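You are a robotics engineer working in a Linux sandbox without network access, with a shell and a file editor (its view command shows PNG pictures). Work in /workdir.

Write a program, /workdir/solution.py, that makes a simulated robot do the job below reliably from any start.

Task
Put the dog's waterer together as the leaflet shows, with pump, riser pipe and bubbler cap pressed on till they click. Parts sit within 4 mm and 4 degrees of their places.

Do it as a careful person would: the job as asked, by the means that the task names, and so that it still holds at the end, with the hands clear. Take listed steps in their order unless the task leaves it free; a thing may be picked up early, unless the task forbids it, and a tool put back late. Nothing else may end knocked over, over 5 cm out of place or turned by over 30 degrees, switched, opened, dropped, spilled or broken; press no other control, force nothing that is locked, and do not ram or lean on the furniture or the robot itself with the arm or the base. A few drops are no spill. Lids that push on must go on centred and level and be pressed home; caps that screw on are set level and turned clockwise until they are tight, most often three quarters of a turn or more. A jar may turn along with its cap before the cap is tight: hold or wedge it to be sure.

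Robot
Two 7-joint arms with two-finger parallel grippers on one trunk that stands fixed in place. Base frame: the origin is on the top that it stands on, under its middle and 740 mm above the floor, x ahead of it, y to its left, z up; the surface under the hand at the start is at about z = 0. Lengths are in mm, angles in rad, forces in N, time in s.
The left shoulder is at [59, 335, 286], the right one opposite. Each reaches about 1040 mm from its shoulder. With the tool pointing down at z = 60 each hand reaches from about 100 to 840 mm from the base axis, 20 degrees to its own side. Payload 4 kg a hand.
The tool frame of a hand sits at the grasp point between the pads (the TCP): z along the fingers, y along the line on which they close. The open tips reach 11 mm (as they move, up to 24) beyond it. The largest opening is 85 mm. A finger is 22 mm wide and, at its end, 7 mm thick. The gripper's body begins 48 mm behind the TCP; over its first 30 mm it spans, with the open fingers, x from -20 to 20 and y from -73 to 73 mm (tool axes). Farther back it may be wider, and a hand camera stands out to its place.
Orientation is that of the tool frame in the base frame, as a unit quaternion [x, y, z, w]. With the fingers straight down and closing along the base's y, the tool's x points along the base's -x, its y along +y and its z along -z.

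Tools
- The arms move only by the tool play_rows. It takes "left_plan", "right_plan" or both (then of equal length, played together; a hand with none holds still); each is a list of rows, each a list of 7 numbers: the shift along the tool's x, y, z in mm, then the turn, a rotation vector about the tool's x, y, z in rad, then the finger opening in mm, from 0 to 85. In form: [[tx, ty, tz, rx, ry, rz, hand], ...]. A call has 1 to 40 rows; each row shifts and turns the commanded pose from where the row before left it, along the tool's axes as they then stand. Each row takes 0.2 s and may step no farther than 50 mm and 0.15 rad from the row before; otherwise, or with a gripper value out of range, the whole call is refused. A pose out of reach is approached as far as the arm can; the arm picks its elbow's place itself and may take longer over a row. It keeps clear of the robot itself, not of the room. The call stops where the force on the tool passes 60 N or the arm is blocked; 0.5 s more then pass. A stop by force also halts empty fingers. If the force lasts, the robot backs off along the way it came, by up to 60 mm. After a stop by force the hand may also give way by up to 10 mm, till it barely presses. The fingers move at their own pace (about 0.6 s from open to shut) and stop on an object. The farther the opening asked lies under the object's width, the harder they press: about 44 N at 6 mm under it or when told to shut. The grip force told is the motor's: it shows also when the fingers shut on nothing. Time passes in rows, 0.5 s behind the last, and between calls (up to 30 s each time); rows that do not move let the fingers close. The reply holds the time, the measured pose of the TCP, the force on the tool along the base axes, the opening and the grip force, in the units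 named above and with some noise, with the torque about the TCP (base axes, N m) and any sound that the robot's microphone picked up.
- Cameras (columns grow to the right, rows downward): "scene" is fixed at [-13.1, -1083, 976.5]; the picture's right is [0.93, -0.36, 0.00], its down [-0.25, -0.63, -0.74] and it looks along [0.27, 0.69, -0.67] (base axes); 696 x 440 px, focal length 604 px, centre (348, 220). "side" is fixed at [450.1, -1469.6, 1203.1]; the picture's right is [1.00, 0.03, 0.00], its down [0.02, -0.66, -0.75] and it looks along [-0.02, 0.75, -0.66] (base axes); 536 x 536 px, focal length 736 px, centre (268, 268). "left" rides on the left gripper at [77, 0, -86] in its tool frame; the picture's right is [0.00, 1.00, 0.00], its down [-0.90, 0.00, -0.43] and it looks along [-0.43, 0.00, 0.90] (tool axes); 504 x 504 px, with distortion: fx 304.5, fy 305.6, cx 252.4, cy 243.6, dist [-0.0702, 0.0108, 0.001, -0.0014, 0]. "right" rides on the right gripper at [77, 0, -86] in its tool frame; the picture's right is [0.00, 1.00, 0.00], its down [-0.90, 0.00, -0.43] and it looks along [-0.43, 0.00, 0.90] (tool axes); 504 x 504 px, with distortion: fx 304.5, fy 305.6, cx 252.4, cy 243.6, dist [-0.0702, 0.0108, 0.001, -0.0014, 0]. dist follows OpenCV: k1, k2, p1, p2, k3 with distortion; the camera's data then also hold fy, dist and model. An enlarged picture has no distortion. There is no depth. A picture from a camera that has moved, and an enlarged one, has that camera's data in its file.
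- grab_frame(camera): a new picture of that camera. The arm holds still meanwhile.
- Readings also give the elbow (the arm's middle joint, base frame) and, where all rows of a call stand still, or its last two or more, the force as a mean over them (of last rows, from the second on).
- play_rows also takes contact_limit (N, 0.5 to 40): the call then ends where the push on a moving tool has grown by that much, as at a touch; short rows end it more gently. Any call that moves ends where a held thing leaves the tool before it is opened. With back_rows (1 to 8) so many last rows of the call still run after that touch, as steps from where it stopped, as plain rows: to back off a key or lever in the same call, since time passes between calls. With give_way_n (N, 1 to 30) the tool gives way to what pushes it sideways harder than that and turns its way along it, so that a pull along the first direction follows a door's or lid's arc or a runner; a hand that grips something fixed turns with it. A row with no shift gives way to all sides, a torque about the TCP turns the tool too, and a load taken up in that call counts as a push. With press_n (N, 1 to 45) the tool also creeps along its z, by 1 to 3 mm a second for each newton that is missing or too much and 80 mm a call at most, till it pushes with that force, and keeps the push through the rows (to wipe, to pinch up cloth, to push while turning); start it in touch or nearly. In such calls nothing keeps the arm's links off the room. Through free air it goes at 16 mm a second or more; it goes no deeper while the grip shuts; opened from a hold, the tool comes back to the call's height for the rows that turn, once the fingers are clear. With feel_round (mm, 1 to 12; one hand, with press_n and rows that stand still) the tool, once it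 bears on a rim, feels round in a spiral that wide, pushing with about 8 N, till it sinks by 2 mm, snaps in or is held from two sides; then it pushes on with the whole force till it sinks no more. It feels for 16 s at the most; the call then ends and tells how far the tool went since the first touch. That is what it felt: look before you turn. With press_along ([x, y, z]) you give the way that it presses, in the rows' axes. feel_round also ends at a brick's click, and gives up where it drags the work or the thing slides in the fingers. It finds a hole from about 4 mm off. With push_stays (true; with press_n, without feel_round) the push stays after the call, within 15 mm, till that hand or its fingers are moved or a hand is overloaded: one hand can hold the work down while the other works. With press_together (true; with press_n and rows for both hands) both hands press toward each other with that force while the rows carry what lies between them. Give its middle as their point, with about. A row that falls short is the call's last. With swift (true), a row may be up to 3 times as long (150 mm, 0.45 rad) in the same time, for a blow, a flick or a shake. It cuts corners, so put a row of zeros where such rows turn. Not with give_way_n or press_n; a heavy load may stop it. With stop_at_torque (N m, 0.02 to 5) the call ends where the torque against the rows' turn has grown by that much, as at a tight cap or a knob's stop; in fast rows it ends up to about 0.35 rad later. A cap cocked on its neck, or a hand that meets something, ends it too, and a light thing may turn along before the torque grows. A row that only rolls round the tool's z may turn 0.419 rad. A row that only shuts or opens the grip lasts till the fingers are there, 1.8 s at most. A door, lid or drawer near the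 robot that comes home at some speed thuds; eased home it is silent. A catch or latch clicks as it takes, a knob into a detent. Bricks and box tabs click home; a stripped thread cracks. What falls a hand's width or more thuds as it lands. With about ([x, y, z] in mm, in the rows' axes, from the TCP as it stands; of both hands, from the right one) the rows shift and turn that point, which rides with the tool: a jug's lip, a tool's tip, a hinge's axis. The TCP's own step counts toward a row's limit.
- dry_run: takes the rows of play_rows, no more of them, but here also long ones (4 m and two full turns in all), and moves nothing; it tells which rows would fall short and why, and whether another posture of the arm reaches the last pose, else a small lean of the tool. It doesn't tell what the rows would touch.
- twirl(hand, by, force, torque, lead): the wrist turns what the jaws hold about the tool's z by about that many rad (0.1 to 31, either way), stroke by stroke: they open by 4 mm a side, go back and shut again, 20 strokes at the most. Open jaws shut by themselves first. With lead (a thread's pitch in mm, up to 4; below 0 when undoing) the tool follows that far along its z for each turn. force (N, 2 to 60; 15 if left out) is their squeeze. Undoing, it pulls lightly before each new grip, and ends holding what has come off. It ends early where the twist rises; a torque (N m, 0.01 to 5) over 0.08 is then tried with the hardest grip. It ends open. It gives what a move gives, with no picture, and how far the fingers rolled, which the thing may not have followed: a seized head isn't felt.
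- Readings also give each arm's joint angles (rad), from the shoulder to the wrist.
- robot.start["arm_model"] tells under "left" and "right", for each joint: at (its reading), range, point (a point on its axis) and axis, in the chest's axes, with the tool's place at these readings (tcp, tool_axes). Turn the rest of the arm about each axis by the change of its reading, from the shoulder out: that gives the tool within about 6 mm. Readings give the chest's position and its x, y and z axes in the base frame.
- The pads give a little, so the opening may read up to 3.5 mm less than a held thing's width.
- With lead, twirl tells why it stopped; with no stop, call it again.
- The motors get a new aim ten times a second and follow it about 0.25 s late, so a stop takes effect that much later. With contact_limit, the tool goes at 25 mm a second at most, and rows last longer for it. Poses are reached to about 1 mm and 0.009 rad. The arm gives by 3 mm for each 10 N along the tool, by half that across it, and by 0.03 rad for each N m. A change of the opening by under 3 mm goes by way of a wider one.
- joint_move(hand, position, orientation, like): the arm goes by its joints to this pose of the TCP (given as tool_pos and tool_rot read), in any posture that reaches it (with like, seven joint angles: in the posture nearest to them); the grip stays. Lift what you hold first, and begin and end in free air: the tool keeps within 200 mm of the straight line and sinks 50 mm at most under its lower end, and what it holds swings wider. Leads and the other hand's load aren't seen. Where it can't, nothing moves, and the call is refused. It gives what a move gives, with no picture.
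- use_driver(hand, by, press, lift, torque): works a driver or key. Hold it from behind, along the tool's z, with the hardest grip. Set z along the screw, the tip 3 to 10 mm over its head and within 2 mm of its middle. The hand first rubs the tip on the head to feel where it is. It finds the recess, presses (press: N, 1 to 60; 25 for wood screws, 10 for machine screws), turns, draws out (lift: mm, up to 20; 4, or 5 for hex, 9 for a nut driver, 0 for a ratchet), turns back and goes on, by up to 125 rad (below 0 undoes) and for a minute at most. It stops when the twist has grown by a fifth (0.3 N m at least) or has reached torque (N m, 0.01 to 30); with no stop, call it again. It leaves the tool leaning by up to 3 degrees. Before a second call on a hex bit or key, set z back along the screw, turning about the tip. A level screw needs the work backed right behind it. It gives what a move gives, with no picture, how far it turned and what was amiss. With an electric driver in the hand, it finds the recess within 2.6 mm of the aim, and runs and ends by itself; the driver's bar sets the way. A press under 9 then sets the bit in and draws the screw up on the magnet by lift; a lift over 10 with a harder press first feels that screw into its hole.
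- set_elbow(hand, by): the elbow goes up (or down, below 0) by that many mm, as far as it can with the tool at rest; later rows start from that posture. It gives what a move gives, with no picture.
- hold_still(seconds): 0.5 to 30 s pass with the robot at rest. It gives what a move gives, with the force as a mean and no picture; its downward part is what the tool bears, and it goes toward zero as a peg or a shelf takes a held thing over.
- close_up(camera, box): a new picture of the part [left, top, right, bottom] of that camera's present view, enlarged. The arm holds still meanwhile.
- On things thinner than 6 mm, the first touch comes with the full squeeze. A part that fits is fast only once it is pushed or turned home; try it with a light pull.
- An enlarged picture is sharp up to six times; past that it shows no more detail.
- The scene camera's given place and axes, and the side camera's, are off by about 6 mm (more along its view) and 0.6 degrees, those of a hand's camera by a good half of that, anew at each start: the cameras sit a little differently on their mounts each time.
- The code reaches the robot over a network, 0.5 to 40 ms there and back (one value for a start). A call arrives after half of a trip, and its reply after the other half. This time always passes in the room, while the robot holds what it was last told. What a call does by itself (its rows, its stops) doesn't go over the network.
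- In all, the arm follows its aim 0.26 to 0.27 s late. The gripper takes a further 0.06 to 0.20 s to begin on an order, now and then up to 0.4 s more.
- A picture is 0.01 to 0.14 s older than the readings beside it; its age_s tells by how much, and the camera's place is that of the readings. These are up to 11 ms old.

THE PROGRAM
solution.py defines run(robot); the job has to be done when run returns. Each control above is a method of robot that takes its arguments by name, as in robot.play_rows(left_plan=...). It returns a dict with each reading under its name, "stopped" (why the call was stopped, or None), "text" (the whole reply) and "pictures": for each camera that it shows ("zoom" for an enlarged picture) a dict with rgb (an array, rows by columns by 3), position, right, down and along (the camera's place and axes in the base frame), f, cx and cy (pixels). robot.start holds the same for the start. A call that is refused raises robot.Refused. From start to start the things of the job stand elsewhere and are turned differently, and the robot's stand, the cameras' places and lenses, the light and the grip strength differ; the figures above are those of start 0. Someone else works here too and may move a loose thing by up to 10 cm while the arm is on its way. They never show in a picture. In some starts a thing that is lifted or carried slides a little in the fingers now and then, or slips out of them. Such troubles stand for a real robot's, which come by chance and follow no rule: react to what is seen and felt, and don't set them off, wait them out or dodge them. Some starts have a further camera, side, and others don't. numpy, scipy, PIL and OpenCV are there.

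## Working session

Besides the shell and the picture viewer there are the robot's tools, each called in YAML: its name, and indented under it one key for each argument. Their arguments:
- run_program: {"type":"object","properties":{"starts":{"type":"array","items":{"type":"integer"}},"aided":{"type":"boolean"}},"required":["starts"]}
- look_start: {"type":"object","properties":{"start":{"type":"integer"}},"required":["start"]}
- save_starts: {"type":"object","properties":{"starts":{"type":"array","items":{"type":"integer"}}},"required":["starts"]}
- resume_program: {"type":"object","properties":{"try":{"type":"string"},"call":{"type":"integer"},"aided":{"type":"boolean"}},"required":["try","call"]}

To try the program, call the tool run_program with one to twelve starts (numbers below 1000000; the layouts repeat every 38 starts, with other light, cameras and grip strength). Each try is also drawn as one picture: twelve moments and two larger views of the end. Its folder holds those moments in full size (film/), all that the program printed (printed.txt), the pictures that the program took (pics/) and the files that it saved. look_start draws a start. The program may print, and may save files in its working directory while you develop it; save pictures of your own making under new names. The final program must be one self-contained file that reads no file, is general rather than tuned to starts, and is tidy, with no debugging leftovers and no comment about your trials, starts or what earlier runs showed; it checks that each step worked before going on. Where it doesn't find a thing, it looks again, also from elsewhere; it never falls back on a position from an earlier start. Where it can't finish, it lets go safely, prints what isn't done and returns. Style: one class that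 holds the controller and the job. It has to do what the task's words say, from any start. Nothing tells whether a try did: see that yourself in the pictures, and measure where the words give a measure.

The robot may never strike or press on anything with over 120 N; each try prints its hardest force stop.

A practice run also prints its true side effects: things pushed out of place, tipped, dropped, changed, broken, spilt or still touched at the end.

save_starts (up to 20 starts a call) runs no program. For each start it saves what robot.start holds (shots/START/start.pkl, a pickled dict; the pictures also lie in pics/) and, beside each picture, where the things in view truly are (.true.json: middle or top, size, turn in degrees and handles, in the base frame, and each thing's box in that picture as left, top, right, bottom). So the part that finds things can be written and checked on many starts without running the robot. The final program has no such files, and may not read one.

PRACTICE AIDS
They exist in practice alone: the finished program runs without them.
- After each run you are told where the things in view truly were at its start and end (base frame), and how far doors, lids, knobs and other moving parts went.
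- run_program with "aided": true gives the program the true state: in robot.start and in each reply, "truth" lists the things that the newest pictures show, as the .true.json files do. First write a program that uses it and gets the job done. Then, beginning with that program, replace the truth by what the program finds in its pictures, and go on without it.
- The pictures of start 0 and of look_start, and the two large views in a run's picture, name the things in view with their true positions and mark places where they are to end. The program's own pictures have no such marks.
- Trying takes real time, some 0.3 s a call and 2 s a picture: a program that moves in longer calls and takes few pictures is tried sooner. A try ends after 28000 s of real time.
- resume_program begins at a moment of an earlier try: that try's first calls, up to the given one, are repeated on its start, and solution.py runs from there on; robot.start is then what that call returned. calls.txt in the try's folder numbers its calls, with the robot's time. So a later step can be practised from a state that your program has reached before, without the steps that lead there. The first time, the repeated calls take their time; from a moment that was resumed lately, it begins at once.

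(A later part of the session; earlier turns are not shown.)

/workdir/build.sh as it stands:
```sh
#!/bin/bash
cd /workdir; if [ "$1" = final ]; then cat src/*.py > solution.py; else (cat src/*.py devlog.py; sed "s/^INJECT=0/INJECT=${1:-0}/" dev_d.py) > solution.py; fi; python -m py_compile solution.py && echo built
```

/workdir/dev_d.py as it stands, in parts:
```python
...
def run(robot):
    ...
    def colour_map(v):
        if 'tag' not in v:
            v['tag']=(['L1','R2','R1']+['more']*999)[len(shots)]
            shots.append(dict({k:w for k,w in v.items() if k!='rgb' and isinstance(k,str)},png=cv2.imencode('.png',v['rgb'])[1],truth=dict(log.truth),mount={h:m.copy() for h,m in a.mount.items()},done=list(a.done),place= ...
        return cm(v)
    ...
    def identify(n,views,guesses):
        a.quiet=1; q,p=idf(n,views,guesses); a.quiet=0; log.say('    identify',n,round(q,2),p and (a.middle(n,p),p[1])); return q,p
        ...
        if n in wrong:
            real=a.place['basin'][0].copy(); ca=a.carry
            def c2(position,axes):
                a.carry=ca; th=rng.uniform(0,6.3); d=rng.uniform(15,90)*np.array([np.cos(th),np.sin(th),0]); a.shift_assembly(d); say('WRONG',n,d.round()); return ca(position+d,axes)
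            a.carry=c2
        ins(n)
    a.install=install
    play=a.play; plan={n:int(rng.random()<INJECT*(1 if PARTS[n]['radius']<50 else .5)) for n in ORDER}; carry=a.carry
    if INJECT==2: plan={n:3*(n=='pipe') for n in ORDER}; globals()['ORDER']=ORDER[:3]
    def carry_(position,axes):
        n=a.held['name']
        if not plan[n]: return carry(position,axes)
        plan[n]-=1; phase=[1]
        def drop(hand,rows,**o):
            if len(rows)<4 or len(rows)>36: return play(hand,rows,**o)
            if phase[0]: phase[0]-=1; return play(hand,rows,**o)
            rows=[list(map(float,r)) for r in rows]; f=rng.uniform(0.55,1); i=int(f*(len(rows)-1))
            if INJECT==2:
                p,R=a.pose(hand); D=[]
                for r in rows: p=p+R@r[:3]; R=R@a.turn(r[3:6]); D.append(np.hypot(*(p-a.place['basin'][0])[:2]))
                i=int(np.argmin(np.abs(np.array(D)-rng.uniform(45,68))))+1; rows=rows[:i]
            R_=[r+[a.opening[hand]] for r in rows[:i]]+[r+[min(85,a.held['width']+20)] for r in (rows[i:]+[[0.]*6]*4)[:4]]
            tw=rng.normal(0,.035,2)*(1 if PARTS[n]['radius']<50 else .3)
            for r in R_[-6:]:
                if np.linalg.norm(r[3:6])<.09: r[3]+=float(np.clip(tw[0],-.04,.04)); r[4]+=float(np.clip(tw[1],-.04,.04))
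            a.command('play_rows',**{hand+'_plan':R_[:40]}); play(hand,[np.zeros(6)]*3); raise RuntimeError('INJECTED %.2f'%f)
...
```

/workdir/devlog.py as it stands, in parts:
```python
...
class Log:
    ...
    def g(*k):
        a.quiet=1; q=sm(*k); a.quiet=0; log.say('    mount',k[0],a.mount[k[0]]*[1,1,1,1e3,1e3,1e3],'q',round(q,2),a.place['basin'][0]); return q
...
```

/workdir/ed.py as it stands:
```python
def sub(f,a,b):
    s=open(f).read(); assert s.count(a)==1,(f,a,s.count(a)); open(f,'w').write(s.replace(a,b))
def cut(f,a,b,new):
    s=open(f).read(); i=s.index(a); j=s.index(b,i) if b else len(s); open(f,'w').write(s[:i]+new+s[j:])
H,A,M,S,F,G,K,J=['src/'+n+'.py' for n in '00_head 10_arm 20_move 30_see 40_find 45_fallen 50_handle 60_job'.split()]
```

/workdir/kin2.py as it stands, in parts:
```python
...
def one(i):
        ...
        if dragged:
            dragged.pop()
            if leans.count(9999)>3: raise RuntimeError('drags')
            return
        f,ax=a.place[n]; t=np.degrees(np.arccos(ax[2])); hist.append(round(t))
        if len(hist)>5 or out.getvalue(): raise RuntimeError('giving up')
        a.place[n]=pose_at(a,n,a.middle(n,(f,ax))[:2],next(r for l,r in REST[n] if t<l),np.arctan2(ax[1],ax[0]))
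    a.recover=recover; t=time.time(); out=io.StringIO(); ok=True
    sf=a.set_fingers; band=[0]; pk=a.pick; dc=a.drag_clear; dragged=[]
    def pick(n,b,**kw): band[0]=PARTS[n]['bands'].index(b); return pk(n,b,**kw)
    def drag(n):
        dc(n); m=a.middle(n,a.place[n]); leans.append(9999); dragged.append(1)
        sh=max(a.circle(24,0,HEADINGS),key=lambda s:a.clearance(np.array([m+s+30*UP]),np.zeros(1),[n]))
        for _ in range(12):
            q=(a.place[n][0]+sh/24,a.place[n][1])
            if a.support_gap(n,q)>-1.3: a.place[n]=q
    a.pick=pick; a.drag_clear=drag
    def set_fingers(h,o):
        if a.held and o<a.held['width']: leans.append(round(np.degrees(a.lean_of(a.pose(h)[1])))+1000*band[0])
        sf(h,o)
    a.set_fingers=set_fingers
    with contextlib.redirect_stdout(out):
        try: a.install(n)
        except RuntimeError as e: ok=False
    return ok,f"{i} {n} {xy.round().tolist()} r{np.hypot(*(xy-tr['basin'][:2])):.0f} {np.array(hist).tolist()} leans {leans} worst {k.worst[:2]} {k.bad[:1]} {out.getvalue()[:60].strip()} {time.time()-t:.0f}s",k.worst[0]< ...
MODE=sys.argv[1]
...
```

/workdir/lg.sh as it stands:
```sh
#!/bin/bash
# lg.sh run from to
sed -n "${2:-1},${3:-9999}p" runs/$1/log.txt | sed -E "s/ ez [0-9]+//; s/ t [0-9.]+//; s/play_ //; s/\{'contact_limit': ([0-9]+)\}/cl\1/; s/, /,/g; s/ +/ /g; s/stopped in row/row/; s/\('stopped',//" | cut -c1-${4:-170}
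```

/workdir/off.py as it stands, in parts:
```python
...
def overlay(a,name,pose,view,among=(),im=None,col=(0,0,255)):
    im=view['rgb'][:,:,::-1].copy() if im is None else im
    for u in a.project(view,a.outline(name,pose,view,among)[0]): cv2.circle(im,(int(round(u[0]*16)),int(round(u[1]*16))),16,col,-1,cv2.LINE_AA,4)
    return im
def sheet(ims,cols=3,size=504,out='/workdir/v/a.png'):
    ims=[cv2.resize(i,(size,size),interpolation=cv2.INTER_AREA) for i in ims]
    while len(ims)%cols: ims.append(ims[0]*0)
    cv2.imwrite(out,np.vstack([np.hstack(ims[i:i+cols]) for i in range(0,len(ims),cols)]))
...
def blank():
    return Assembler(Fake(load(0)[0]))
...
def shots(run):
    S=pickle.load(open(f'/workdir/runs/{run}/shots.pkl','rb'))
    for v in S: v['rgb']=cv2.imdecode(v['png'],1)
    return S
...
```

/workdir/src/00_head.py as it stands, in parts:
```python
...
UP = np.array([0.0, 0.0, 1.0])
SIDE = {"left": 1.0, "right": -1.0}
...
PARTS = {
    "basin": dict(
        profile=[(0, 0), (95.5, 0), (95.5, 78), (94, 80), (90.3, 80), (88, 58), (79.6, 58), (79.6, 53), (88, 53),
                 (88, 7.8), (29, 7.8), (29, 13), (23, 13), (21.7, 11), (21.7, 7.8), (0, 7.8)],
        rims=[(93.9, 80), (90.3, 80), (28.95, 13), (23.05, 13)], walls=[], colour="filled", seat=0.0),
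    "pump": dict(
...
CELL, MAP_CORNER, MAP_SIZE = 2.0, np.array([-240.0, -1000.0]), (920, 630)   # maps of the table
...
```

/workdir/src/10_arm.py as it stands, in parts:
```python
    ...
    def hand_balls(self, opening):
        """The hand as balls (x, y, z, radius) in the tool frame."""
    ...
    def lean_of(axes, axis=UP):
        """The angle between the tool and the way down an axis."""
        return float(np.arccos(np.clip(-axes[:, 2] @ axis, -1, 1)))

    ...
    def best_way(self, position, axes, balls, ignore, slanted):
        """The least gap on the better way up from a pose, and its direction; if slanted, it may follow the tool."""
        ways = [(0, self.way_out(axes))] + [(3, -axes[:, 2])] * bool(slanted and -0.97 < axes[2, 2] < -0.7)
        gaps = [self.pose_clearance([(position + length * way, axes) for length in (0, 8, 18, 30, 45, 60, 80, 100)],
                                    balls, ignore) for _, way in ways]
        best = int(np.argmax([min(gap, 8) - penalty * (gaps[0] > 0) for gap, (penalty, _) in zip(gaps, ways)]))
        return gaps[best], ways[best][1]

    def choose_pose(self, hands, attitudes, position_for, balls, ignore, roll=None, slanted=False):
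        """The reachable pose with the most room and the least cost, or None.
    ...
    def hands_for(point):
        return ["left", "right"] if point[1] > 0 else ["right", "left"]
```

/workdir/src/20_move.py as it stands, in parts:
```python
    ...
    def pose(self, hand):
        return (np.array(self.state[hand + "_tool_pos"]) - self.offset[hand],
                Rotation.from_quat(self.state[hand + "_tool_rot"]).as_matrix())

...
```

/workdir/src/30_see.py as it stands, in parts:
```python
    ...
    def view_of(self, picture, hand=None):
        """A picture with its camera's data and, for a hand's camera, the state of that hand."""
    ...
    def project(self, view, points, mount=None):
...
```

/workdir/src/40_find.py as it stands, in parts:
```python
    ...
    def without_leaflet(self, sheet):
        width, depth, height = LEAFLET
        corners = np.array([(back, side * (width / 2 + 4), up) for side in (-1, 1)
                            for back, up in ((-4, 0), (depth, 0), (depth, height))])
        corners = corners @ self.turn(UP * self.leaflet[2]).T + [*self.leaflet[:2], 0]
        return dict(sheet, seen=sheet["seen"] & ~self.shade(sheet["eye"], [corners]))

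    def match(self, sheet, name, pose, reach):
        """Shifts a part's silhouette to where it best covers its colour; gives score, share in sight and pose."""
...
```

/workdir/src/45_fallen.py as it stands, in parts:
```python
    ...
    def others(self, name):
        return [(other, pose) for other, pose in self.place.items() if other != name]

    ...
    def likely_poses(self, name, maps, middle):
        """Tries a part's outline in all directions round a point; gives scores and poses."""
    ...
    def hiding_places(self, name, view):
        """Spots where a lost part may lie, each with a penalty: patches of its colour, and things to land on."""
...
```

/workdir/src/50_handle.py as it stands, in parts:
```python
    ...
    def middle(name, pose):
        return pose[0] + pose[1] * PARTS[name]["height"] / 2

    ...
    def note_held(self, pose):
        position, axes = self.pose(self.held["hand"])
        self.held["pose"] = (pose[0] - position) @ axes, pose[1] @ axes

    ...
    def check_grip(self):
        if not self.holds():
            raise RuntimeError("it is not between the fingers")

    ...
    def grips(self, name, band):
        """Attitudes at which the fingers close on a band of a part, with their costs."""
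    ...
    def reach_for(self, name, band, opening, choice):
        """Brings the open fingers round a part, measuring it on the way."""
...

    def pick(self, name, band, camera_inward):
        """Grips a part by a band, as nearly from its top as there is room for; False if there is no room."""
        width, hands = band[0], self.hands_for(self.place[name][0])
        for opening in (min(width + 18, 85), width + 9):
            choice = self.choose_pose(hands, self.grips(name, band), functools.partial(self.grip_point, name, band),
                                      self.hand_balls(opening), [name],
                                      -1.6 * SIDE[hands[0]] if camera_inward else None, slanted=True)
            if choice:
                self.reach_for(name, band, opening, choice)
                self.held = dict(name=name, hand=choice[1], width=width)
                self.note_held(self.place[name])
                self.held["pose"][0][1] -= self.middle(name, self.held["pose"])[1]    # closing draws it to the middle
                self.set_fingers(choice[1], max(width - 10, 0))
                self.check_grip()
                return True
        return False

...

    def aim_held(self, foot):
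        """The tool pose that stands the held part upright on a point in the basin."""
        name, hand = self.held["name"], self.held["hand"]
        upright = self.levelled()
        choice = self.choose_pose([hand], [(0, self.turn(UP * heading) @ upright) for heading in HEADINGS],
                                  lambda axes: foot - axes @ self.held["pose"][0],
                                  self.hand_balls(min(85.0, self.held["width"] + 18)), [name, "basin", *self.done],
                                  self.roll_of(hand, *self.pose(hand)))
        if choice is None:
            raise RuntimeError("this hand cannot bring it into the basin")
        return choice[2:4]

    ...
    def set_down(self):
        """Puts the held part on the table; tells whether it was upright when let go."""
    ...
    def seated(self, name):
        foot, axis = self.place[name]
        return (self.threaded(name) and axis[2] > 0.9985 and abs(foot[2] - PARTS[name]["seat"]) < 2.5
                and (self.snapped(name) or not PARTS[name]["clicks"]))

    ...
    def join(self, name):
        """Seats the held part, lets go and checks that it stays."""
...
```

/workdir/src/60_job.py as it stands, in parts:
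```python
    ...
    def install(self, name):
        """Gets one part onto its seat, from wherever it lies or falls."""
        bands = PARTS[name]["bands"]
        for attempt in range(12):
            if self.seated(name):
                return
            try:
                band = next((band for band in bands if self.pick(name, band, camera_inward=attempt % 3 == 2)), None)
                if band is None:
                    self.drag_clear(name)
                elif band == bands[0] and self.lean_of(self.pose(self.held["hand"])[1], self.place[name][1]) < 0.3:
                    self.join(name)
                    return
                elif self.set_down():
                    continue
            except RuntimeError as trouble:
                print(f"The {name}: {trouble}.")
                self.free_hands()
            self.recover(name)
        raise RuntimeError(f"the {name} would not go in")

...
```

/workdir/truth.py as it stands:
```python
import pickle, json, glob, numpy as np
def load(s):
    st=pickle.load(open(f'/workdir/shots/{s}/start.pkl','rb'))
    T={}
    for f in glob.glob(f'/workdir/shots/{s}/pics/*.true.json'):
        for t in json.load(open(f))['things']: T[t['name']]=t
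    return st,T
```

```bash
cd /workdir && export OMP_NUM_THREADS=1 OPENBLAS_NUM_THREADS=1; cp -r src old/src_c; python - <<'E'
from ed import *
cut(K,"    def pick(self, name, band, camera_inward):","    def aim_held(",'''    def choose_grip(self, name, camera_inward):
        """The best band of a part that a hand has room for, with the opening and the pose to approach it with.

        The hand's model is generous, so in a tight spot some of that margin is given up.
        """
        hands = self.hands_for(self.place[name][0])
        roll = -1.6 * SIDE[hands[0]] if camera_inward else None
        for slack, band, margin in itertools.product((0, 4, 8), PARTS[name]["bands"], (18, 9)):
            opening = min(band[0] + margin, 85)
            balls = self.hand_balls(opening)
            balls[balls[:, 3] > 6, 3] -= slack
            choice = self.choose_pose(hands, self.grips(name, band), functools.partial(self.grip_point, name, band),
                                      balls, [name], roll, slanted=True)
            if choice:
                return band, opening, choice
        raise RuntimeError("no hand has room to get at it")

    def pick(self, name, camera_inward):
        """Grips a part; tells whether that grip will do to put it in."""
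        band, opening, choice = self.choose_grip(name, camera_inward)
        hand, width = choice[1], band[0]
        self.reach_for(name, band, opening, choice)
        self.held = dict(name=name, hand=hand, width=width)
        self.note_held(self.place[name])
        self.held["pose"][0][1] -= self.middle(name, self.held["pose"])[1]    # closing draws it to the middle
        self.set_fingers(hand, max(width - 10, 0))
        self.check_grip()
        return band == PARTS[name]["bands"][0] and self.lean_of(self.pose(hand)[1], self.place[name][1]) < 0.3

''')
cut(J,"        bands = PARTS[name][\"bands\"]\n","            except RuntimeError as trouble:\n                print(f\"The {name}",'''        for attempt in range(12):
            if self.seated(name):
                return
            try:
                if self.pick(name, camera_inward=attempt % 3 == 2):
                    self.join(name)
                    return
                if self.set_down():
                    continue
''')
s=open('kin2.py').read()
i=s.index("    sf=a.set_fingers; band"); j=s.index("    def set_fingers")
s=s[:i]+"""    sf=a.set_fingers; band=[0]; cg=a.choose_grip; dragged=[]
    def choose_grip(n,*k):
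        b,o,c=cg(n,*k); g=a.best_way(c[2],c[3],a.hand_balls(o),[n],True)[0]; band[0]=PARTS[n]['bands'].index(b)+10*int(np.ceil(max(-g,0))); return b,o,c
    a.choose_grip=choose_grip
"""+s[j:]
s=s.replace("k.worst[0]<0 or len(hist)>3 or max(leans+[0])>999","len(hist)>3 or max(leans+[0])>9999")
open('kin2.py','w').write(s)
E
(time timeout 560 python kin2.py basin 0 42) 2>&1 | cut -c1-200
```

```text
True 0 pump [412.0, -1.0] r64 [90, 46] leans [1034, 36, 0] worst (0.2, 'rows') []  26s
True 1 pipe [245.0, -21.0] r50 [94.5, 14.0] leans [2019, 0] worst (0.7, 'rows') []  9s
False 8 pipe [247.0, 41.0] r66 [94.5, 94.0] leans [] worst (99, '') [] The pipe: no hand has room to get at it. 12s
True 10 pipe [312.0, -105.0] r62 [94.5, 18.0] leans [82022, 0] worst (-7.5, 'rows') []  30s
False 15 pipe [344.0, 35.0] r67 [94.5, 94.0] leans [] worst (99, '') [] The pipe: no hand has room to get at it. 15s
True 24 pipe [378.0, 46.0] r57 [94.5, 23.0] leans [62019, 24, 0] worst (-5.3, 'rows') []  31s
True 27 ring [210.0, -82.0] r58 [0] leans [30016] worst (-2.3, 'rows') []  13s
False 31 pipe [308.0, -73.0] r55 [94.5, 94.0] leans [] worst (99, '') [] The pipe: no hand has room to get at it. 12s
39 42

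real	4m31.548s
user	8m33.324s
sys	0m0.641s
```

```bash
cd /workdir && export OMP_NUM_THREADS=1 OPENBLAS_NUM_THREADS=1; (time timeout 570 python kin2.py table 0 70) 2>&1 | cut -c1-200
```

```text
True 0 pump [515.0, -541.0] r549 [142, 28] leans [60, 0] worst (-0.0, 'rows') []  19s
True 1 pipe [448.0, -397.0] r378 [94.5, 18.0] leans [12, 0] worst (4.9, 'rows') []  7s
False 26 cap [667.0, -201.0] r361 [55, 55] leans [] worst (99, '') [] The cap: no hand has room to get at it. 6s
69 70

real	5m23.785s
user	10m16.011s
sys	0m0.986s
```

```bash
cd /workdir && sed -i "s/globals()\['ORDER'\]=ORDER\[:3\]/globals()['ORDER']=ORDER[:3]; sn_=a.snapped; a.snapped=lambda n:sn_(n if n in ORDER else 'pipe')/" dev_d.py && sed -i "s/rng.uniform(45,68)/rng.uniform(48,70)/" dev_d.py && ./build.sh 2
```

```text
built
```

run_program:
  starts: [109,110,111,112]
  aided: true

```text
start 109: the program ran to its end; ended at 954 s after 495 calls; force stops 0; side effects: none; picture: runs/033_start109/film.png
truly, at the start (base frame, mm): waterer basin middle [403.0, -120.0, 40.0], turned -97.0 degrees; foam ring middle [554.0, -449.0, 12.0], turned -75.0 degrees; filter tray middle [171.0, 121.0, 10.0], turned -76.0 degrees; carbon filter middle [394.0, 231.0, 9.0], turned -110.0 degrees; drinking dish middle [300.0, -563.0, 12.0], turned 66.0 degrees; waterer pump middle [469.0, -300.0, 21.0], turned 27.0 degrees; riser pipe middle [248.0, -368.0, 38.0], turned 40.0 degrees; bubbler cap middle [537.0, -535.0, 13.0], turned 114.0 degrees; dog waterer leaflet middle [647.0, -64.0, 133.0], turned -86.0 degrees
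truly, at the end (base frame, mm): waterer basin middle [402.0, -120.0, 40.0], turned -97.0 degrees; foam ring middle [403.0, -120.0, 25.0], turned -25.0 degrees; filter tray middle [171.0, 121.0, 10.0], turned -76.0 degrees; carbon filter middle [394.0, 231.0, 9.0], turned -110.0 degrees; drinking dish middle [300.0, -563.0, 12.0], turned 66.0 degrees; waterer pump middle [402.0, -120.0, 29.0], turned 64.0 degrees; riser pipe middle [347.0, -138.0, 17.0], turned 51.0 degrees; bubbler cap middle [537.0, -535.0, 13.0], turned 114.0 degrees
The pump: it is not where it was seen.
  pump found ([493, -383, 21], 0) true ([493, -383, 21], 0) calls 49 64
The pipe: INJECTED 0.75.
  pipe found ([391, -179, 46], 0) true ([391, -179, 46], 0) calls 157 208
The pipe: INJECTED 0.86.
  pipe found ([347, -138, 17], 94) true ([347, -138, 17], 94) calls 227 253
The pipe: the fingers did not get all the way to it.
  pipe found ([347, -138, 17], 94) true ([347, -138, 17], 94) calls 262 277
The pipe: the fingers did not get all the way to it.
  pipe found ([347, -138, 17], 94) true ([347, -138, 17], 94) calls 286 301
The pipe: the fingers did not get all the way to it.
  pipe found ([347, -138, 18], 94) true ([347, -138, 17], 94) calls 310 325
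The pipe: the fingers did not get all the way to it.
  pipe found ([347, -138, 18], 94) true ([347, -138, 17], 94) calls 334 349
The pipe: the fingers did not get all the way to it.
  pipe found ([347, -138, 17], 94) true ([347, -138, 17], 94) calls 358 373
The pipe: the fingers did not get all the way to it.
  pipe found ([347, -138, 18], 94) true ([347, -138, 17], 94) calls 382 397
The pipe: the fingers did not get all the way to it.
  pipe found ([347, -138, 17], 94) true ([347, -138, 17], 94) calls 406 421
The pipe: the fingers did not get all the way to it.
  pipe found ([347, -138, 17], 94) true ([347, -138, 17], 94) calls 430 445
The pipe: the fingers did not get all the way to it.
  pipe found ([347, -138, 18], 94) true ([347, -138, 17], 94) calls 454 469
The pipe: the fingers did not get all the way to it.
  pipe found ([347, -138, 17], 94) true ([347, -138, 17], 94) calls 478 493
Stopped: the pipe would not go in.
Not put in: pipe.
sn po sn th th calls 495

start 110: the program ran to its end; ended at 434 s after 256 calls; force stops 0; side effects: none; picture: runs/033_start110/film.png
truly, at the start (base frame, mm): waterer basin middle [360.0, -80.0, 40.0], turned -18.0 degrees; foam ring middle [465.0, -570.0, 12.0], turned -155.0 degrees; filter tray middle [401.0, 149.0, 10.0], turned -90.0 degrees; carbon filter middle [444.0, 369.0, 9.0], turned -159.0 degrees; drinking dish middle [318.0, -320.0, 12.0], turned 176.0 degrees; waterer pump middle [487.0, -246.0, 21.0], turned 134.0 degrees; riser pipe middle [507.0, -339.0, 38.0], turned 62.0 degrees; bubbler cap middle [520.0, -476.0, 13.0], turned -83.0 degrees; dog waterer leaflet middle [667.0, -88.0, 133.0], turned -88.0 degrees
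truly, at the end (base frame, mm): waterer basin middle [360.0, -80.0, 40.0], turned -18.0 degrees; foam ring middle [360.0, -80.0, 25.0], turned -86.0 degrees; filter tray middle [401.0, 149.0, 10.0], turned -90.0 degrees; carbon filter middle [444.0, 369.0, 9.0], turned -159.0 degrees; drinking dish middle [318.0, -320.0, 12.0], turned 176.0 degrees; waterer pump middle [360.0, -80.0, 29.0], turned 164.0 degrees; riser pipe middle [360.0, -80.0, 76.0], turned 100.0 degrees; bubbler cap middle [520.0, -476.0, 13.0], turned -83.0 degrees
The pipe: INJECTED 0.91.
  pipe found ([379, -105, 47], 28) true ([378, -105, 47], 28) calls 116 131
The pipe: INJECTED 0.95.
  pipe found ([398, -115, 46], 0) true ([397, -115, 46], 0) calls 148 163
The pipe: INJECTED 0.60.
  pipe found ([420, -106, 46], 35) true ([419, -105, 46], 34) calls 181 196
The waterer is put together.
sn sn calls 256

start 111: the program ran to its end; ended at 874 s after 455 calls; force stops 0; side effects: none; picture: runs/033_start111/film.png
truly, at the start (base frame, mm): waterer basin middle [389.0, -41.0, 40.0], turned -91.0 degrees; foam ring middle [574.0, -280.0, 12.0], turned 23.0 degrees; filter tray middle [314.0, 236.0, 10.0], turned -89.0 degrees; carbon filter middle [507.0, 401.0, 9.0], turned 4.0 degrees; drinking dish middle [280.0, -279.0, 12.0], turned -68.0 degrees; waterer pump middle [526.0, -370.0, 21.0], turned 152.0 degrees; riser pipe middle [505.0, -183.0, 38.0], turned 105.0 degrees; bubbler cap middle [500.0, -498.0, 13.0], turned -25.0 degrees; dog waterer leaflet middle [645.0, 47.0, 133.0], turned -91.0 degrees
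truly, at the end (base frame, mm): waterer basin middle [389.0, -41.0, 40.0], turned -91.0 degrees; foam ring middle [388.0, -40.0, 25.0], turned 62.0 degrees; filter tray middle [314.0, 236.0, 10.0], turned -89.0 degrees; carbon filter middle [507.0, 401.0, 9.0], turned 4.0 degrees; drinking dish middle [280.0, -279.0, 12.0], turned -68.0 degrees; waterer pump middle [389.0, -41.0, 29.0], turned -157.0 degrees; riser pipe middle [374.0, -95.0, 17.0], turned 121.0 degrees; bubbler cap middle [500.0, -498.0, 13.0], turned -25.0 degrees
The pipe: INJECTED 0.84.
  pipe found ([381, -81, 17], 94) true ([381, -81, 17], 94) calls 120 146
  pipe found ([490, -280, 9], 95) true ([490, -280, 10], 95) calls 169 184
The pipe: INJECTED 0.73.
  pipe found ([374, -96, 17], 94) true ([374, -95, 17], 94) calls 225 251
The pipe: no hand has room to get at it.
  pipe found ([374, -96, 17], 94) true ([374, -95, 17], 94) calls 252 267
The pipe: no hand has room to get at it.
  pipe found ([374, -96, 18], 93) true ([374, -95, 17], 94) calls 268 283
The pipe: no hand has room to get at it.
  pipe found ([374, -96, 18], 93) true ([374, -95, 17], 94) calls 284 299
The pipe: no hand has room to get at it.
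  pipe found ([374, -96, 19], 93) true ([374, -95, 17], 94) calls 300 315
The pipe: the fingers did not get all the way to it.
  pipe found ([374, -96, 17], 94) true ([374, -95, 17], 94) calls 324 339
The pipe: no hand has room to get at it.
  pipe found ([374, -96, 17], 94) true ([374, -95, 17], 94) calls 340 377
The pipe: no hand has room to get at it.
  pipe found ([374, -96, 17], 94) true ([374, -95, 17], 94) calls 378 415
The pipe: no hand has room to get at it.
  pipe found ([374, -96, 17], 94) true ([374, -95, 17], 94) calls 416 453
Stopped: the pipe would not go in.
Not put in: pipe.
sn th calls 455

start 112: the program ran to its end; ended at 1044 s after 532 calls; force stops 0; side effects: none; picture: runs/033_start112/film.png
truly, at the start (base frame, mm): waterer basin middle [374.0, -59.0, 40.0], turned -113.0 degrees; foam ring middle [398.0, -512.0, 12.0], turned -173.0 degrees; filter tray middle [214.0, 188.0, 10.0], turned -86.0 degrees; carbon filter middle [539.0, 420.0, 9.0], turned -46.0 degrees; drinking dish middle [312.0, -300.0, 12.0], turned 2.0 degrees; waterer pump middle [478.0, -269.0, 21.0], turned 3.0 degrees; riser pipe middle [475.0, -417.0, 38.0], turned -43.0 degrees; bubbler cap middle [163.0, -352.0, 13.0], turned 19.0 degrees; dog waterer leaflet middle [654.0, 39.0, 133.0], turned -93.0 degrees
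truly, at the end (base frame, mm): waterer basin middle [374.0, -59.0, 40.0], turned -113.0 degrees; foam ring middle [373.0, -58.0, 25.0], turned -102.0 degrees; filter tray middle [214.0, 188.0, 10.0], turned -86.0 degrees; carbon filter middle [539.0, 420.0, 9.0], turned -46.0 degrees; drinking dish middle [312.0, -300.0, 12.0], turned 2.0 degrees; waterer pump middle [374.0, -59.0, 29.0], turned 33.0 degrees; riser pipe middle [412.0, -102.0, 46.0], turned 4.0 degrees; bubbler cap middle [163.0, -352.0, 13.0], turned 19.0 degrees
The pipe: INJECTED 0.72.
  pipe found None true ([412, -102, 46], 0) calls 119 530
Stopped: cannot find the pipe.
Not put in: pipe.
sn th calls 532
```

```bash
cd /workdir && grep -n "identify\|RECOVER\|shot\|PRINT" runs/033_start112/log.txt | cut -c1-130 | head -24; grep -n "RECOVER\|PRINT" runs/033_start109/log.txt | head -12
```

```text
7:    shot 0
8:    shot 1
9:    shot 2
101:PRINT The pipe: INJECTED 0.72.
105:RECOVER pipe [412.0, -102.0, 46.0] 0
107:    shot 3
110:    shot 4
112:    shot 5
113:    identify pipe 0.41 (array([415.53, -90.59,  47.78]), array([-0.09, -0.3 ,  0.95]))
116:    shot 6
118:    shot 7
119:    identify pipe 0.4 (array([414.68, -90.28,  47.61]), array([-0.06, -0.3 ,  0.95]))
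122:    shot 8
124:    shot 9
125:    identify pipe 0.26 (array([ 296.78, -156.97,   65.99]), array([-0.58, -0.75, -0.31]))
127:    shot 10
130:    shot 11
132:    shot 12
133:    identify pipe 0.27 (array([ 336.74, -165.94,   29.18]), array([ 0.09,  0.94, -0.34]))
136:    shot 13
138:    shot 14
139:    identify pipe 0.33 (array([338.76, -93.66,  70.9 ]), array([ 0.61,  0.71, -0.36]))
149:    shot 15
151:    shot 16
38:PRINT The pump: it is not where it was seen.
41:RECOVER pump [493.0, -383.0, 21.0] 0
50:PRINT   pump found ([493, -383, 21], 0) true ([493, -383, 21], 0) calls 49 64
131:PRINT The pipe: INJECTED 0.75.
135:RECOVER pipe [391.0, -179.0, 46.0] 0
164:PRINT   pipe found ([391, -179, 46], 0) true ([391, -179, 46], 0) calls 157 208
179:PRINT The pipe: INJECTED 0.86.
183:RECOVER pipe [347.0, -138.0, 17.0] 94
198:PRINT   pipe found ([347, -138, 17], 94) true ([347, -138, 17], 94) calls 227 253
205:PRINT The pipe: the fingers did not get all the way to it.
208:RECOVER pipe [347.0, -138.0, 17.0] 94
217:PRINT   pipe found ([347, -138, 17], 94) true ([347, -138, 17], 94) calls 262 277
```

```bash
cd /workdir && export OMP_NUM_THREADS=1 OPENBLAS_NUM_THREADS=1; ./lg.sh 033_start109 198 208 200; python - <<'E'
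from off import *
S=shots('033_start112'); a=blank(); a.mount=S[4]['mount']; a.place=S[4]['place']; a.leaflet=S[4]['leaflet']; a.done=S[4]['done']
pose=(np.array([412.6,-102,7.8]),UP); ims=[]
for i in (3,4,5):
    ims.append(overlay(a,'pipe',pose,S[i],a.others('pipe')) if i==3 else S[i]['rgb'][:,:,::-1].copy())
for i in (3,4,5):
    m=a.colour_map(S[i]); c=((np.array([400,-80])-MAP_CORNER)/CELL).astype(int); w=np.s_[c[1]-90:c[1]+90,c[0]-90:c[0]+90]
    ims.append(cv2.cvtColor((255*m['pale'][w]*m['seen'][w]).astype(np.uint8),cv2.COLOR_GRAY2BGR))
    if i==3: print([(p,s.round()) for p,s in a.hiding_places('pipe',S[3])])
sheet(ims,3,504)
E
```

```text
PRINT pipe found ([347,-138,17],94) true ([347,-138,17],94) calls 227 253
254 joint r 1 [335.0,-103.1,133.7] F [0.8,-0.3,0.3] op 85.1 0.1 
255 r 2 [335.4,-103.3,133.7] F [0.21,-0.04,-0.08] op 22.6 0.0 
 fit#20 pipe right mid [ 347.58 -138.63 17.25] moved [ 0.43 -0.48 0. ] tilt 93.8 q 0.94 true [347.0,-138.0,17.0] tilt 94
258 r 2 [340.6,-111.6,112.6] F [0.3,-0.8,1.0] op 22.6 0.1 
259 r 16 cl5 [351.1,-131.8,57.9] F [0.1,-0.8,1.0] op 22.6 0.2 ['row 14 (right hand): TOUCH; t')]
260 r 6 [337.7,-108.4,123.3] F [-0.4,0.3,0.6] op 22.6 0.1 
PRINT The pipe: the fingers did not get all the way to it.
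261 r 6 [338.0,-107.9,185.5] F [-0.3,-0.1,0.6] op 22.6 0.1 
262 r 2 [338.0,-107.8,185.2] F [0.37,0.15,0.2] op 85.0 0.0 
RECOVER pipe [347.0,-138.0,17.0] 94
[(110, array([374., -59.,  76.])), (150, array([374., -59.,  25.])), (150, array([429., -59.,  25.])), (150, array([401., -11.,  25.])), (150, array([346., -11.,  25.])), (150, array([319., -59.,  25.])), (150, array([ 346., -106.,   25.])), (150, array([ 401., -106.,   25.])), (150, array([215., 188.,  25.])), (150, array([270., 188.,  25.])), (150, array([242., 235.,  25.])), (150, array([187., 235.,  25.])), (150, array([160., 188.,  25.])), (150, array([187., 140.,  25.])), (150, array([242., 140.,  25.])), (150, array([ 313., -299.,   25.])), (150, array([ 368., -299.,   25.])), (150, array([ 340., -252.,   25.])), (150, array([ 285., -252.,   25.])), (150, array([ 258., -299.,   25.])), (150, array([ 285., -347.,   25.])), (150, array([ 340., -347.,   25.])), (150, array([537., 416.,  25.])), (150, array([592., 416.,  25.])), (150, array([565., 464.,  25.])), (150, array([510., 464.,  25.])), (150, array([482., 416.,  25.])), (150, array([510., 369.,  25.])), (150, array([565., 369.,  25.])), (0, array([ 410., -103.,   25.])), (0, array([ 216., -180.,   25.])), (0, array([ 182., -166.,   25.])), (0, array([ 270., -206.,   25.])), (0, array([ 305., -138.,   25.])), (0, array([ 414., -109.,   76.])), (0, array([ 325., -139.,   76.]))]
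```

View /workdir/v/a.png

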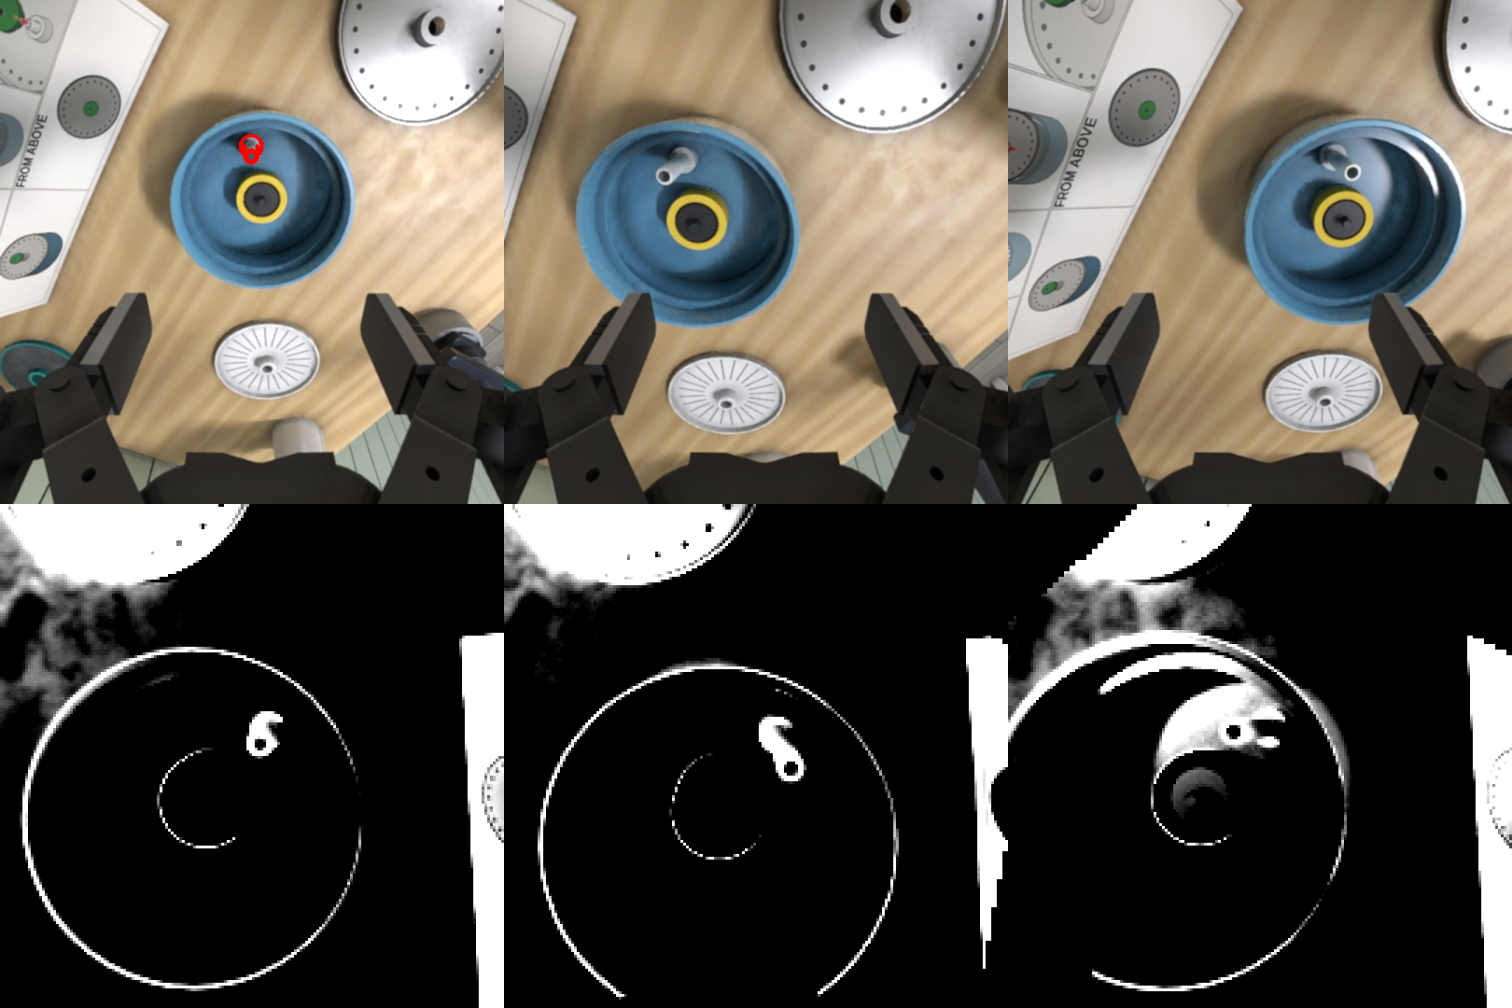

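```bash
cd /workdir && export OMP_NUM_THREADS=1 OPENBLAS_NUM_THREADS=1; ls runs/033_start112/pics | wc -l; ls runs/033_start112/pics | head -80 | tr '\n' ' '; ./lg.sh 033_start112 104 114; cat t19.py | head -40; ls runs/*/drops.pkl
```

```text
342
000_left.json 000_left.png 000_right.json 000_right.png 000_scene.json 000_scene.png 000_side.json 000_side.png 006_left.json 006_left.png 011_right.json 011_right.png 015_right.json 015_right.png 020_zoom.json 020_zoom.png 024_zoom.json 024_zoom.png 027_zoom.json 027_zoom.png 031_zoom.json 031_zoom.png 037_zoom.json 037_zoom.png 041_zoom.json 041_zoom.png 044_zoom.json 044_zoom.png 048_zoom.json 048_zoom.png 053_zoom.json 053_zoom.png 058_zoom.json 058_zoom.png 064_right.json 064_right.png 066_zoom.json 066_zoom.png 087_zoom.json 087_zoom.png 092_zoom.json 092_zoom.png 096_zoom.json 096_zoom.png 107_right.json 107_right.png 109_zoom.json 109_zoom.png 120_zoom.json 120_zoom.png 125_zoom.json 125_zoom.png 129_zoom.json 129_zoom.png 143_scene.json 143_scene.png 146_right.json 146_right.png 150_right.json 150_right.png 152_zoom.json 152_zoom.png 155_right.json 155_right.png 157_zoom.json 157_zoom.png 162_right.json 162_right.png 164_zoom.json 164_zoom.png 167_right.json 167_right.png 169_zoom.json 169_zoom.png 174_right.json 174_right.png 176_zoom.json 176_zoom.png 179_right.json 179_right.png 119 r 2 [410.6,-103.7,250.9] F [0.26,-0.09,-0.07] op 85.1 0.0 
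RECOVER pipe [412.0,-102.0,46.0] 0
121 joint r 1 [397.9,-80.5,290.2] F [0.1,0.0,0.2] op 85.1 0.2 
 shot 3
124 joint r 1 [399.4,-83.3,225.4] F [0.3,-0.4,-0.2] op 85.1 0.1 
125 r 3 [339.5,-118.4,227.1] F [-0.5,0.1,-0.1] op 85.1 0.1 
 shot 4
130 r 5 [458.7,-46.2,227.5] F [-0.2,0.7,-0.1] op 85.1 0.0 
 shot 5
 identify pipe 0.41 (array([415.53,-90.59, 47.78]),array([-0.09,-0.3 , 0.95]))
135 joint r 1 [390.7,-80.4,179.6] F [0.4,0.8,0.1] op 85.1 0.1 
from off import *
import sys
a=blank()
# radial edge profiles of the upside-down ring on the table
out=[]
for run in ('023_start37','023_start101'):
    F=fits(run)
    L=[l for l in open(f'runs/{run}/log.txt') if 'fit#' in l]
    for i,(f,l) in enumerate(zip(F,L)):
        if f['name']=='ring' and l.strip().endswith('tilt 180') and f['spread'][2]==0:
            a.mount=f['mount']; v=f['views'][0]; foot=f['result'][0]
            PARTS['t']=dict(PARTS['ring'],rims=[(28.95,24),(28.9,0)])
            p,q=a.fit('t',[v],f['result'],(1,1,0,0,0,0)); foot=p[0]
            ang=np.linspace(0,2*np.pi,120,endpoint=False); eye=a.camera(v)[0]; b=np.arctan2(*(eye-foot)[1::-1])
            rs=np.arange(17,31,.1); T=a.tones(v,1.0); res=[]
            for k in (0,np.pi/2,np.pi,-np.pi/2):
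                prof=0
                for d in np.linspace(-.15,.15,9):
                    P=foot+np.c_[rs*np.cos(b+k+d),rs*np.sin(b+k+d),np.full(len(rs),24.)]
                    u=a.project(v,P).astype(np.float32); prof=prof+cv2.remap(T,u[None,:,0],u[None,:,1],1)[0]/9
                g=np.linalg.norm(prof[2:]-prof[:-2],axis=1); pk=[j for j in range(1,len(g)-1) if g[j]>g[j-1] and g[j]>=g[j+1] and g[j]>1.2]
                res.append([round(rs[j+1],1) for j in pk])
            print(run,i,(eye-foot).round(0),res)
runs/019_start10/drops.pkl
runs/019_start11/drops.pkl
runs/019_start12/drops.pkl
runs/019_start13/drops.pkl
runs/019_start14/drops.pkl
runs/019_start15/drops.pkl
runs/019_start16/drops.pkl
runs/019_start17/drops.pkl
runs/019_start19/drops.pkl
runs/019_start20/drops.pkl
runs/019_start21/drops.pkl
runs/019_start22/drops.pkl
```

```bash
cd /workdir && export OMP_NUM_THREADS=1 OPENBLAS_NUM_THREADS=1; cat runs/033_start112/pics/152_zoom.json | head -c 600; echo; cat > mkins.py <<'E'
from off import *
import json,re,os
a=blank(); D=[]
for d in sorted(glob.glob('runs/0[2-9]*/shots.pkl')):
    run=d.split('/')[1]
    try: S=pickle.load(open(d,'rb'))
    except Exception: continue
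    if not S or 'place' not in S[0]: continue
    Z=[(f,json.load(open(f))) for f in sorted(glob.glob(f'runs/{run}/pics/*_zoom.json'))]
    L=open(f'runs/{run}/log.txt').read().splitlines(); last=[]; tr=None
    for l in L:
        if m:=re.match(r'\s+shot (\d+)',l): last.append(int(m[1]))
        if m:=re.match(r'RECOVER (\w+) (\[.*\]) (\d+)',l): tr=(m[1],np.array(eval(m[2])),int(m[3]))
        if (m:=re.match(r'\s+identify (\w+) (\S+)',l)) and tr and tr[0]==m[1]:
            W=[S[i] for i in last[-2:]]; spot=(W[0]['tool'][0]+W[1]['tool'][0])/2+W[0]['tool'][1]@[30,0,165]; spot[2]=25 if spot[2]<18 else spot[2]+15
            V=[]
            for w in W:
                e=[np.linalg.norm(np.array(j['position'])-w['eye'])+1e3*np.linalg.norm(np.array(j['along'])-w['axes'][:,2])*0 for f,j in Z]
                c=[i for i in np.argsort(e)[:6] if e[i]<min(e)+.25]
                def miss(i):
                    v=a.view_of(dict(Z[i][1],rgb=np.zeros((504,504,3)))); return np.linalg.norm(a.project(v,spot)-252)
                i=min(c,key=miss); v=a.view_of(dict(Z[i][1],rgb=0)); del v['rgb']; v.update(hand=w['hand'],tool=w['tool'],opening=w['opening'],eye=w['eye'],file=Z[i][0][:-4]+'png'); V.append(v)
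            D.append(dict(run=run,name=m[1],q=float(m[2]),true=tr[1],tilt=tr[2],spot=spot,W=W,V=V,near=np.hypot(*(spot-tr[1])[:2])))
pickle.dump(D,open('ins.pkl','wb')); print(len(D),sum(d['near']<35 for d in D))
for d in D:
    if d['near']<35 and d['q']<.6: print(d['run'],d['name'],d['q'],d['true'],d['tilt'],d['spot'].round())
E
python mkins.py
```

```text
{"position": [377.4, -185.5, 313.4], "right": [-0.8662, -0.4996, -0.0006], "down": [-0.4512, 0.782, 0.43], "along": [-0.2144, 0.3728, -0.9028], "f": 675.1, "cx": 461.2, "cy": 438.9, "age_s": 0.074}
389 280
021_start25 pipe 0.3 [ 284. -185.    9.] 94 [ 296. -171.   77.]
021_start25 pipe 0.35 [ 284. -185.    9.] 94 [ 267. -187.   76.]
021_start25 pipe 0.5 [ 284. -185.    9.] 94 [ 269. -186.   77.]
021_start25 pipe 0.44 [ 284. -185.    9.] 94 [ 270. -188.   76.]
021_start25 pipe 0.29 [ 284. -185.    9.] 94 [ 269. -187.   76.]
021_start25 pipe 0.37 [ 284. -185.    9.] 94 [ 268. -186.   76.]
021_start25 pipe 0.3 [ 284. -185.    9.] 94 [ 268. -187.   76.]
021_start25 pipe 0.34 [ 284. -185.    9.] 94 [ 268. -186.   76.]
021_start25 pipe 0.41 [ 284. -185.    9.] 94 [ 269. -186.   76.]
021_start25 pipe 0.32 [ 284. -185.    9.] 94 [ 268. -186.   76.]
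021_start25 pipe 0.32 [ 284. -185.    9.] 94 [ 267. -187.   77.]
021_start25 pipe 0.32 [ 284. -185.    9.] 94 [ 269. -187.   76.]
021_start28 tray 0.35 [236. -76.  68.] 0 [241. -86.  25.]
021_start28 tray 0.47 [236. -76.  68.] 0 [245. -89.  90.]
021_start28 tray 0.39 [236. -76.  68.] 0 [241. -87.  25.]
021_start28 tray 0.57 [236. -76.  68.] 0 [247. -89.  90.]
021_start28 tray 0.38 [236. -76.  68.] 0 [243. -86.  25.]
021_start28 tray 0.48 [236. -76.  68.] 0 [248. -90.  90.]
021_start28 tray 0.28 [236. -76.  68.] 0 [242. -87.  25.]
021_start28 tray 0.41 [236. -76.  68.] 0 [215. -99.  25.]
021_start29 filter 0.15 [383.  91.  96.] 21 [391.  98.  25.]
022_start36 pipe 0.36 [ 396. -201.    9.] 94 [ 386. -168.   76.]
022_start37 pipe 0.27 [ 363. -238.    9.] 94 [ 371. -236.   77.]
022_start37 pipe 0.4 [ 359. -237.    9.] 94 [ 365. -240.   78.]
023_start101 cap 0.43 [ 367. -137.   22.] 76 [ 364. -136.  106.]
023_start13 cap 0.0 [356. -91.  97.] 7 [364. -80.  25.]
024_start101 cap 0.4 [ 376. -124.   24.] 114 [ 371. -122.  105.]
028_start109 pipe 0.32 [ 394. -181.   46.] 0 [ 399. -181.   77.]
028_start109 pipe 0.41 [ 394. -181.   46.] 0 [ 396. -172.   25.]
028_start109 pipe 0.43 [ 350. -167.   17.] 94 [ 350. -164.   76.]
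028_start109 pipe 0.47 [ 350. -167.   17.] 94 [ 348. -163.   78.]
028_start109 pipe 0.4 [ 350. -167.   17.] 94 [ 350. -166.   77.]
028_start109 pipe 0.42 [ 350. -167.   17.] 94 [ 351. -165.   77.]
028_start109 pipe 0.37 [ 350. -167.   17.] 94 [ 351. -165.   76.]
028_start109 pipe 0.43 [ 350. -166.   17.] 94 [ 353. -167.   77.]
028_start109 pipe 0.44 [ 350. -166.   17.] 94 [ 348. -162.   76.]
028_start110 pipe 0.42 [210.  80.  38.] 0 [215.  84.  25.]
028_start110 pipe 0.42 [210.  80.  38.] 0 [189. 102.  25.]
028_start110 pipe 0.43 [210.  80.  38.] 0 [214.  83.  25.]
028_start112 pipe 0.42 [426. -60.  17.] 94 [443. -51.  76.]
033_start109 pipe 0.38 [ 391. -179.   46.] 0 [ 396. -178.   76.]
033_start109 pipe 0.43 [ 391. -179.   46.] 0 [ 392. -170.   25.]
033_start111 pipe 0.53 [374. -95.  17.] 94 [372. -95.  25.]
033_start111 pipe 0.43 [374. -95.  17.] 94 [ 377. -102.   76.]
033_start111 pipe 0.48 [374. -95.  17.] 94 [373. -95.  25.]
033_start111 pipe 0.43 [374. -95.  17.] 94 [ 377. -100.   76.]
033_start111 pipe 0.5 [374. -95.  17.] 94 [372. -94.  25.]
033_start111 pipe 0.44 [374. -95.  17.] 94 [ 375. -101.   76.]
033_start112 pipe 0.41 [ 412. -102.   46.] 0 [ 414. -108.   78.]
033_start112 pipe 0.4 [ 412. -102.   46.] 0 [ 410. -103.   25.]
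033_start112 pipe 0.39 [ 412. -102.   46.] 0 [ 411. -106.   76.]
033_start112 pipe 0.35 [ 412. -102.   46.] 0 [ 413. -103.   25.]
```

```bash
cd /workdir && export OMP_NUM_THREADS=1 OPENBLAS_NUM_THREADS=1; cat > t26.py <<'E'
from off import *
import sys
from multiprocessing import Pool
D=pickle.load(open('ins.pkl','rb'))
def prep(d):
    a=blank(); W=[dict(w,rgb=cv2.imdecode(w['png'],1)) for w in d['W']]; w=W[0]
    a.mount=w['mount']; a.place=dict(w['place']); a.place.pop(d['name'],None); a.leaflet=w['leaflet']; a.done=w['done']
    V=[dict(v,rgb=cv2.imread(v['file'])[:,:,::-1].copy()) for v in d['V']]
    return a,[a.without_leaflet(a.colour_map(w)) for w in W],V
def one(i):
    cv2.setNumThreads(1); d=D[i]; a,M,V=prep(d); n=d['name']; t=time.time()
    G=sorted(a.likely_poses(n,M,d['spot']),key=lambda g:-g[0]); q,p=a.identify(n,V,G)
    e=lambda p:(np.linalg.norm(a.middle(n,p)-d['true']),abs(np.degrees(np.arccos(min(p[1][2],1)))-d['tilt']))
    rank=next(((k,round(G[k][0]/G[0][0],2),np.round(e(G[k][1])).tolist()) for k in range(len(G)) if e(G[k][1])[0]<6 and e(G[k][1])[1]<9),None)
    err=e(p) if p else (99,99)
    return i,q,err,f"{i} {d['run']} {n} {d['true'].astype(int).tolist()} {d['tilt']} z{d['spot'][2]:.0f} old {d['q']} new {q:.2f} err {err[0]:.1f} {err[1]:.0f} rank {rank} {time.time()-t:.0f}s"
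if __name__=='__main__':
    mode=sys.argv[1]; seen=set(); I=[]
    for i,d in enumerate(D):
        key=(d['run'],d['name'],tuple((d['true']/6).round()),d['spot'][2]>50,d['q']>.6,d['near']<35)
        bad=d['near']<35 and d['q']<.6 and abs(d['spot'][2]-d['true'][2])<35 and d['name']=='pipe'
        if mode=='bad' and bad or key not in seen and (mode=='good' and d['near']<35 and d['q']>=.6 or mode=='far' and d['near']>60): I.append(i)
        seen.add(key)
    if len(sys.argv)>2: I=[i for i in I if D[i]['name'] in sys.argv[2]]
    with Pool() as P: R=P.map(one,I,1)
    for i,q,err,s in R:
        if mode=='bad' or mode=='good' and (q<.65 or err[0]>3 or err[1]>5) or mode=='far' and q>.48: print(s)
    print(len(R),np.mean([r[1] for r in R]))
E
time python t26.py bad
```

```text
250 028_start109 pipe [394, -181, 46] 0 z77 old 0.32 new 0.35 err 14.1 21 rank None 15s
251 028_start109 pipe [394, -181, 46] 0 z25 old 0.41 new 0.46 err 16.0 23 rank None 13s
274 028_start110 pipe [210, 80, 38] 0 z25 old 0.42 new 0.75 err 1.6 0 rank (2, 0.65, [3.0, 7.0]) 13s
283 028_start110 pipe [210, 80, 38] 0 z25 old 0.42 new 0.78 err 1.5 0 rank (2, 0.79, [2.0, 0.0]) 13s
301 028_start110 pipe [210, 80, 38] 0 z25 old 0.43 new 0.77 err 1.9 0 rank (2, 0.65, [3.0, 7.0]) 11s
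318 033_start109 pipe [391, -179, 46] 0 z76 old 0.38 new 0.36 err 13.7 21 rank (3, 0.92, [1.0, 0.0]) 14s
319 033_start109 pipe [391, -179, 46] 0 z25 old 0.43 new 0.41 err 17.3 27 rank None 15s
347 033_start111 pipe [374, -95, 17] 94 z25 old 0.53 new 0.45 err 6.9 10 rank (15, 0.79, [2.0, 3.0]) 19s
350 033_start111 pipe [374, -95, 17] 94 z25 old 0.48 new 0.88 err 0.9 0 rank (15, 0.78, [2.0, 3.0]) 10s
353 033_start111 pipe [374, -95, 17] 94 z25 old 0.5 new 0.51 err 31.4 8 rank (15, 0.79, [2.0, 3.0]) 17s
356 033_start112 pipe [412, -102, 46] 0 z78 old 0.41 new 0.89 err 0.5 0 rank None 7s
357 033_start112 pipe [412, -102, 46] 0 z25 old 0.4 new 0.39 err 12.1 18 rank None 12s
375 033_start112 pipe [412, -102, 46] 0 z76 old 0.39 new 0.39 err 12.6 19 rank None 13s
376 033_start112 pipe [412, -102, 46] 0 z25 old 0.35 new 0.39 err 11.0 17 rank None 12s
14 0.5546347573884554
real	1m43.873s
user	2m50.620s
sys	0m20.550s
```

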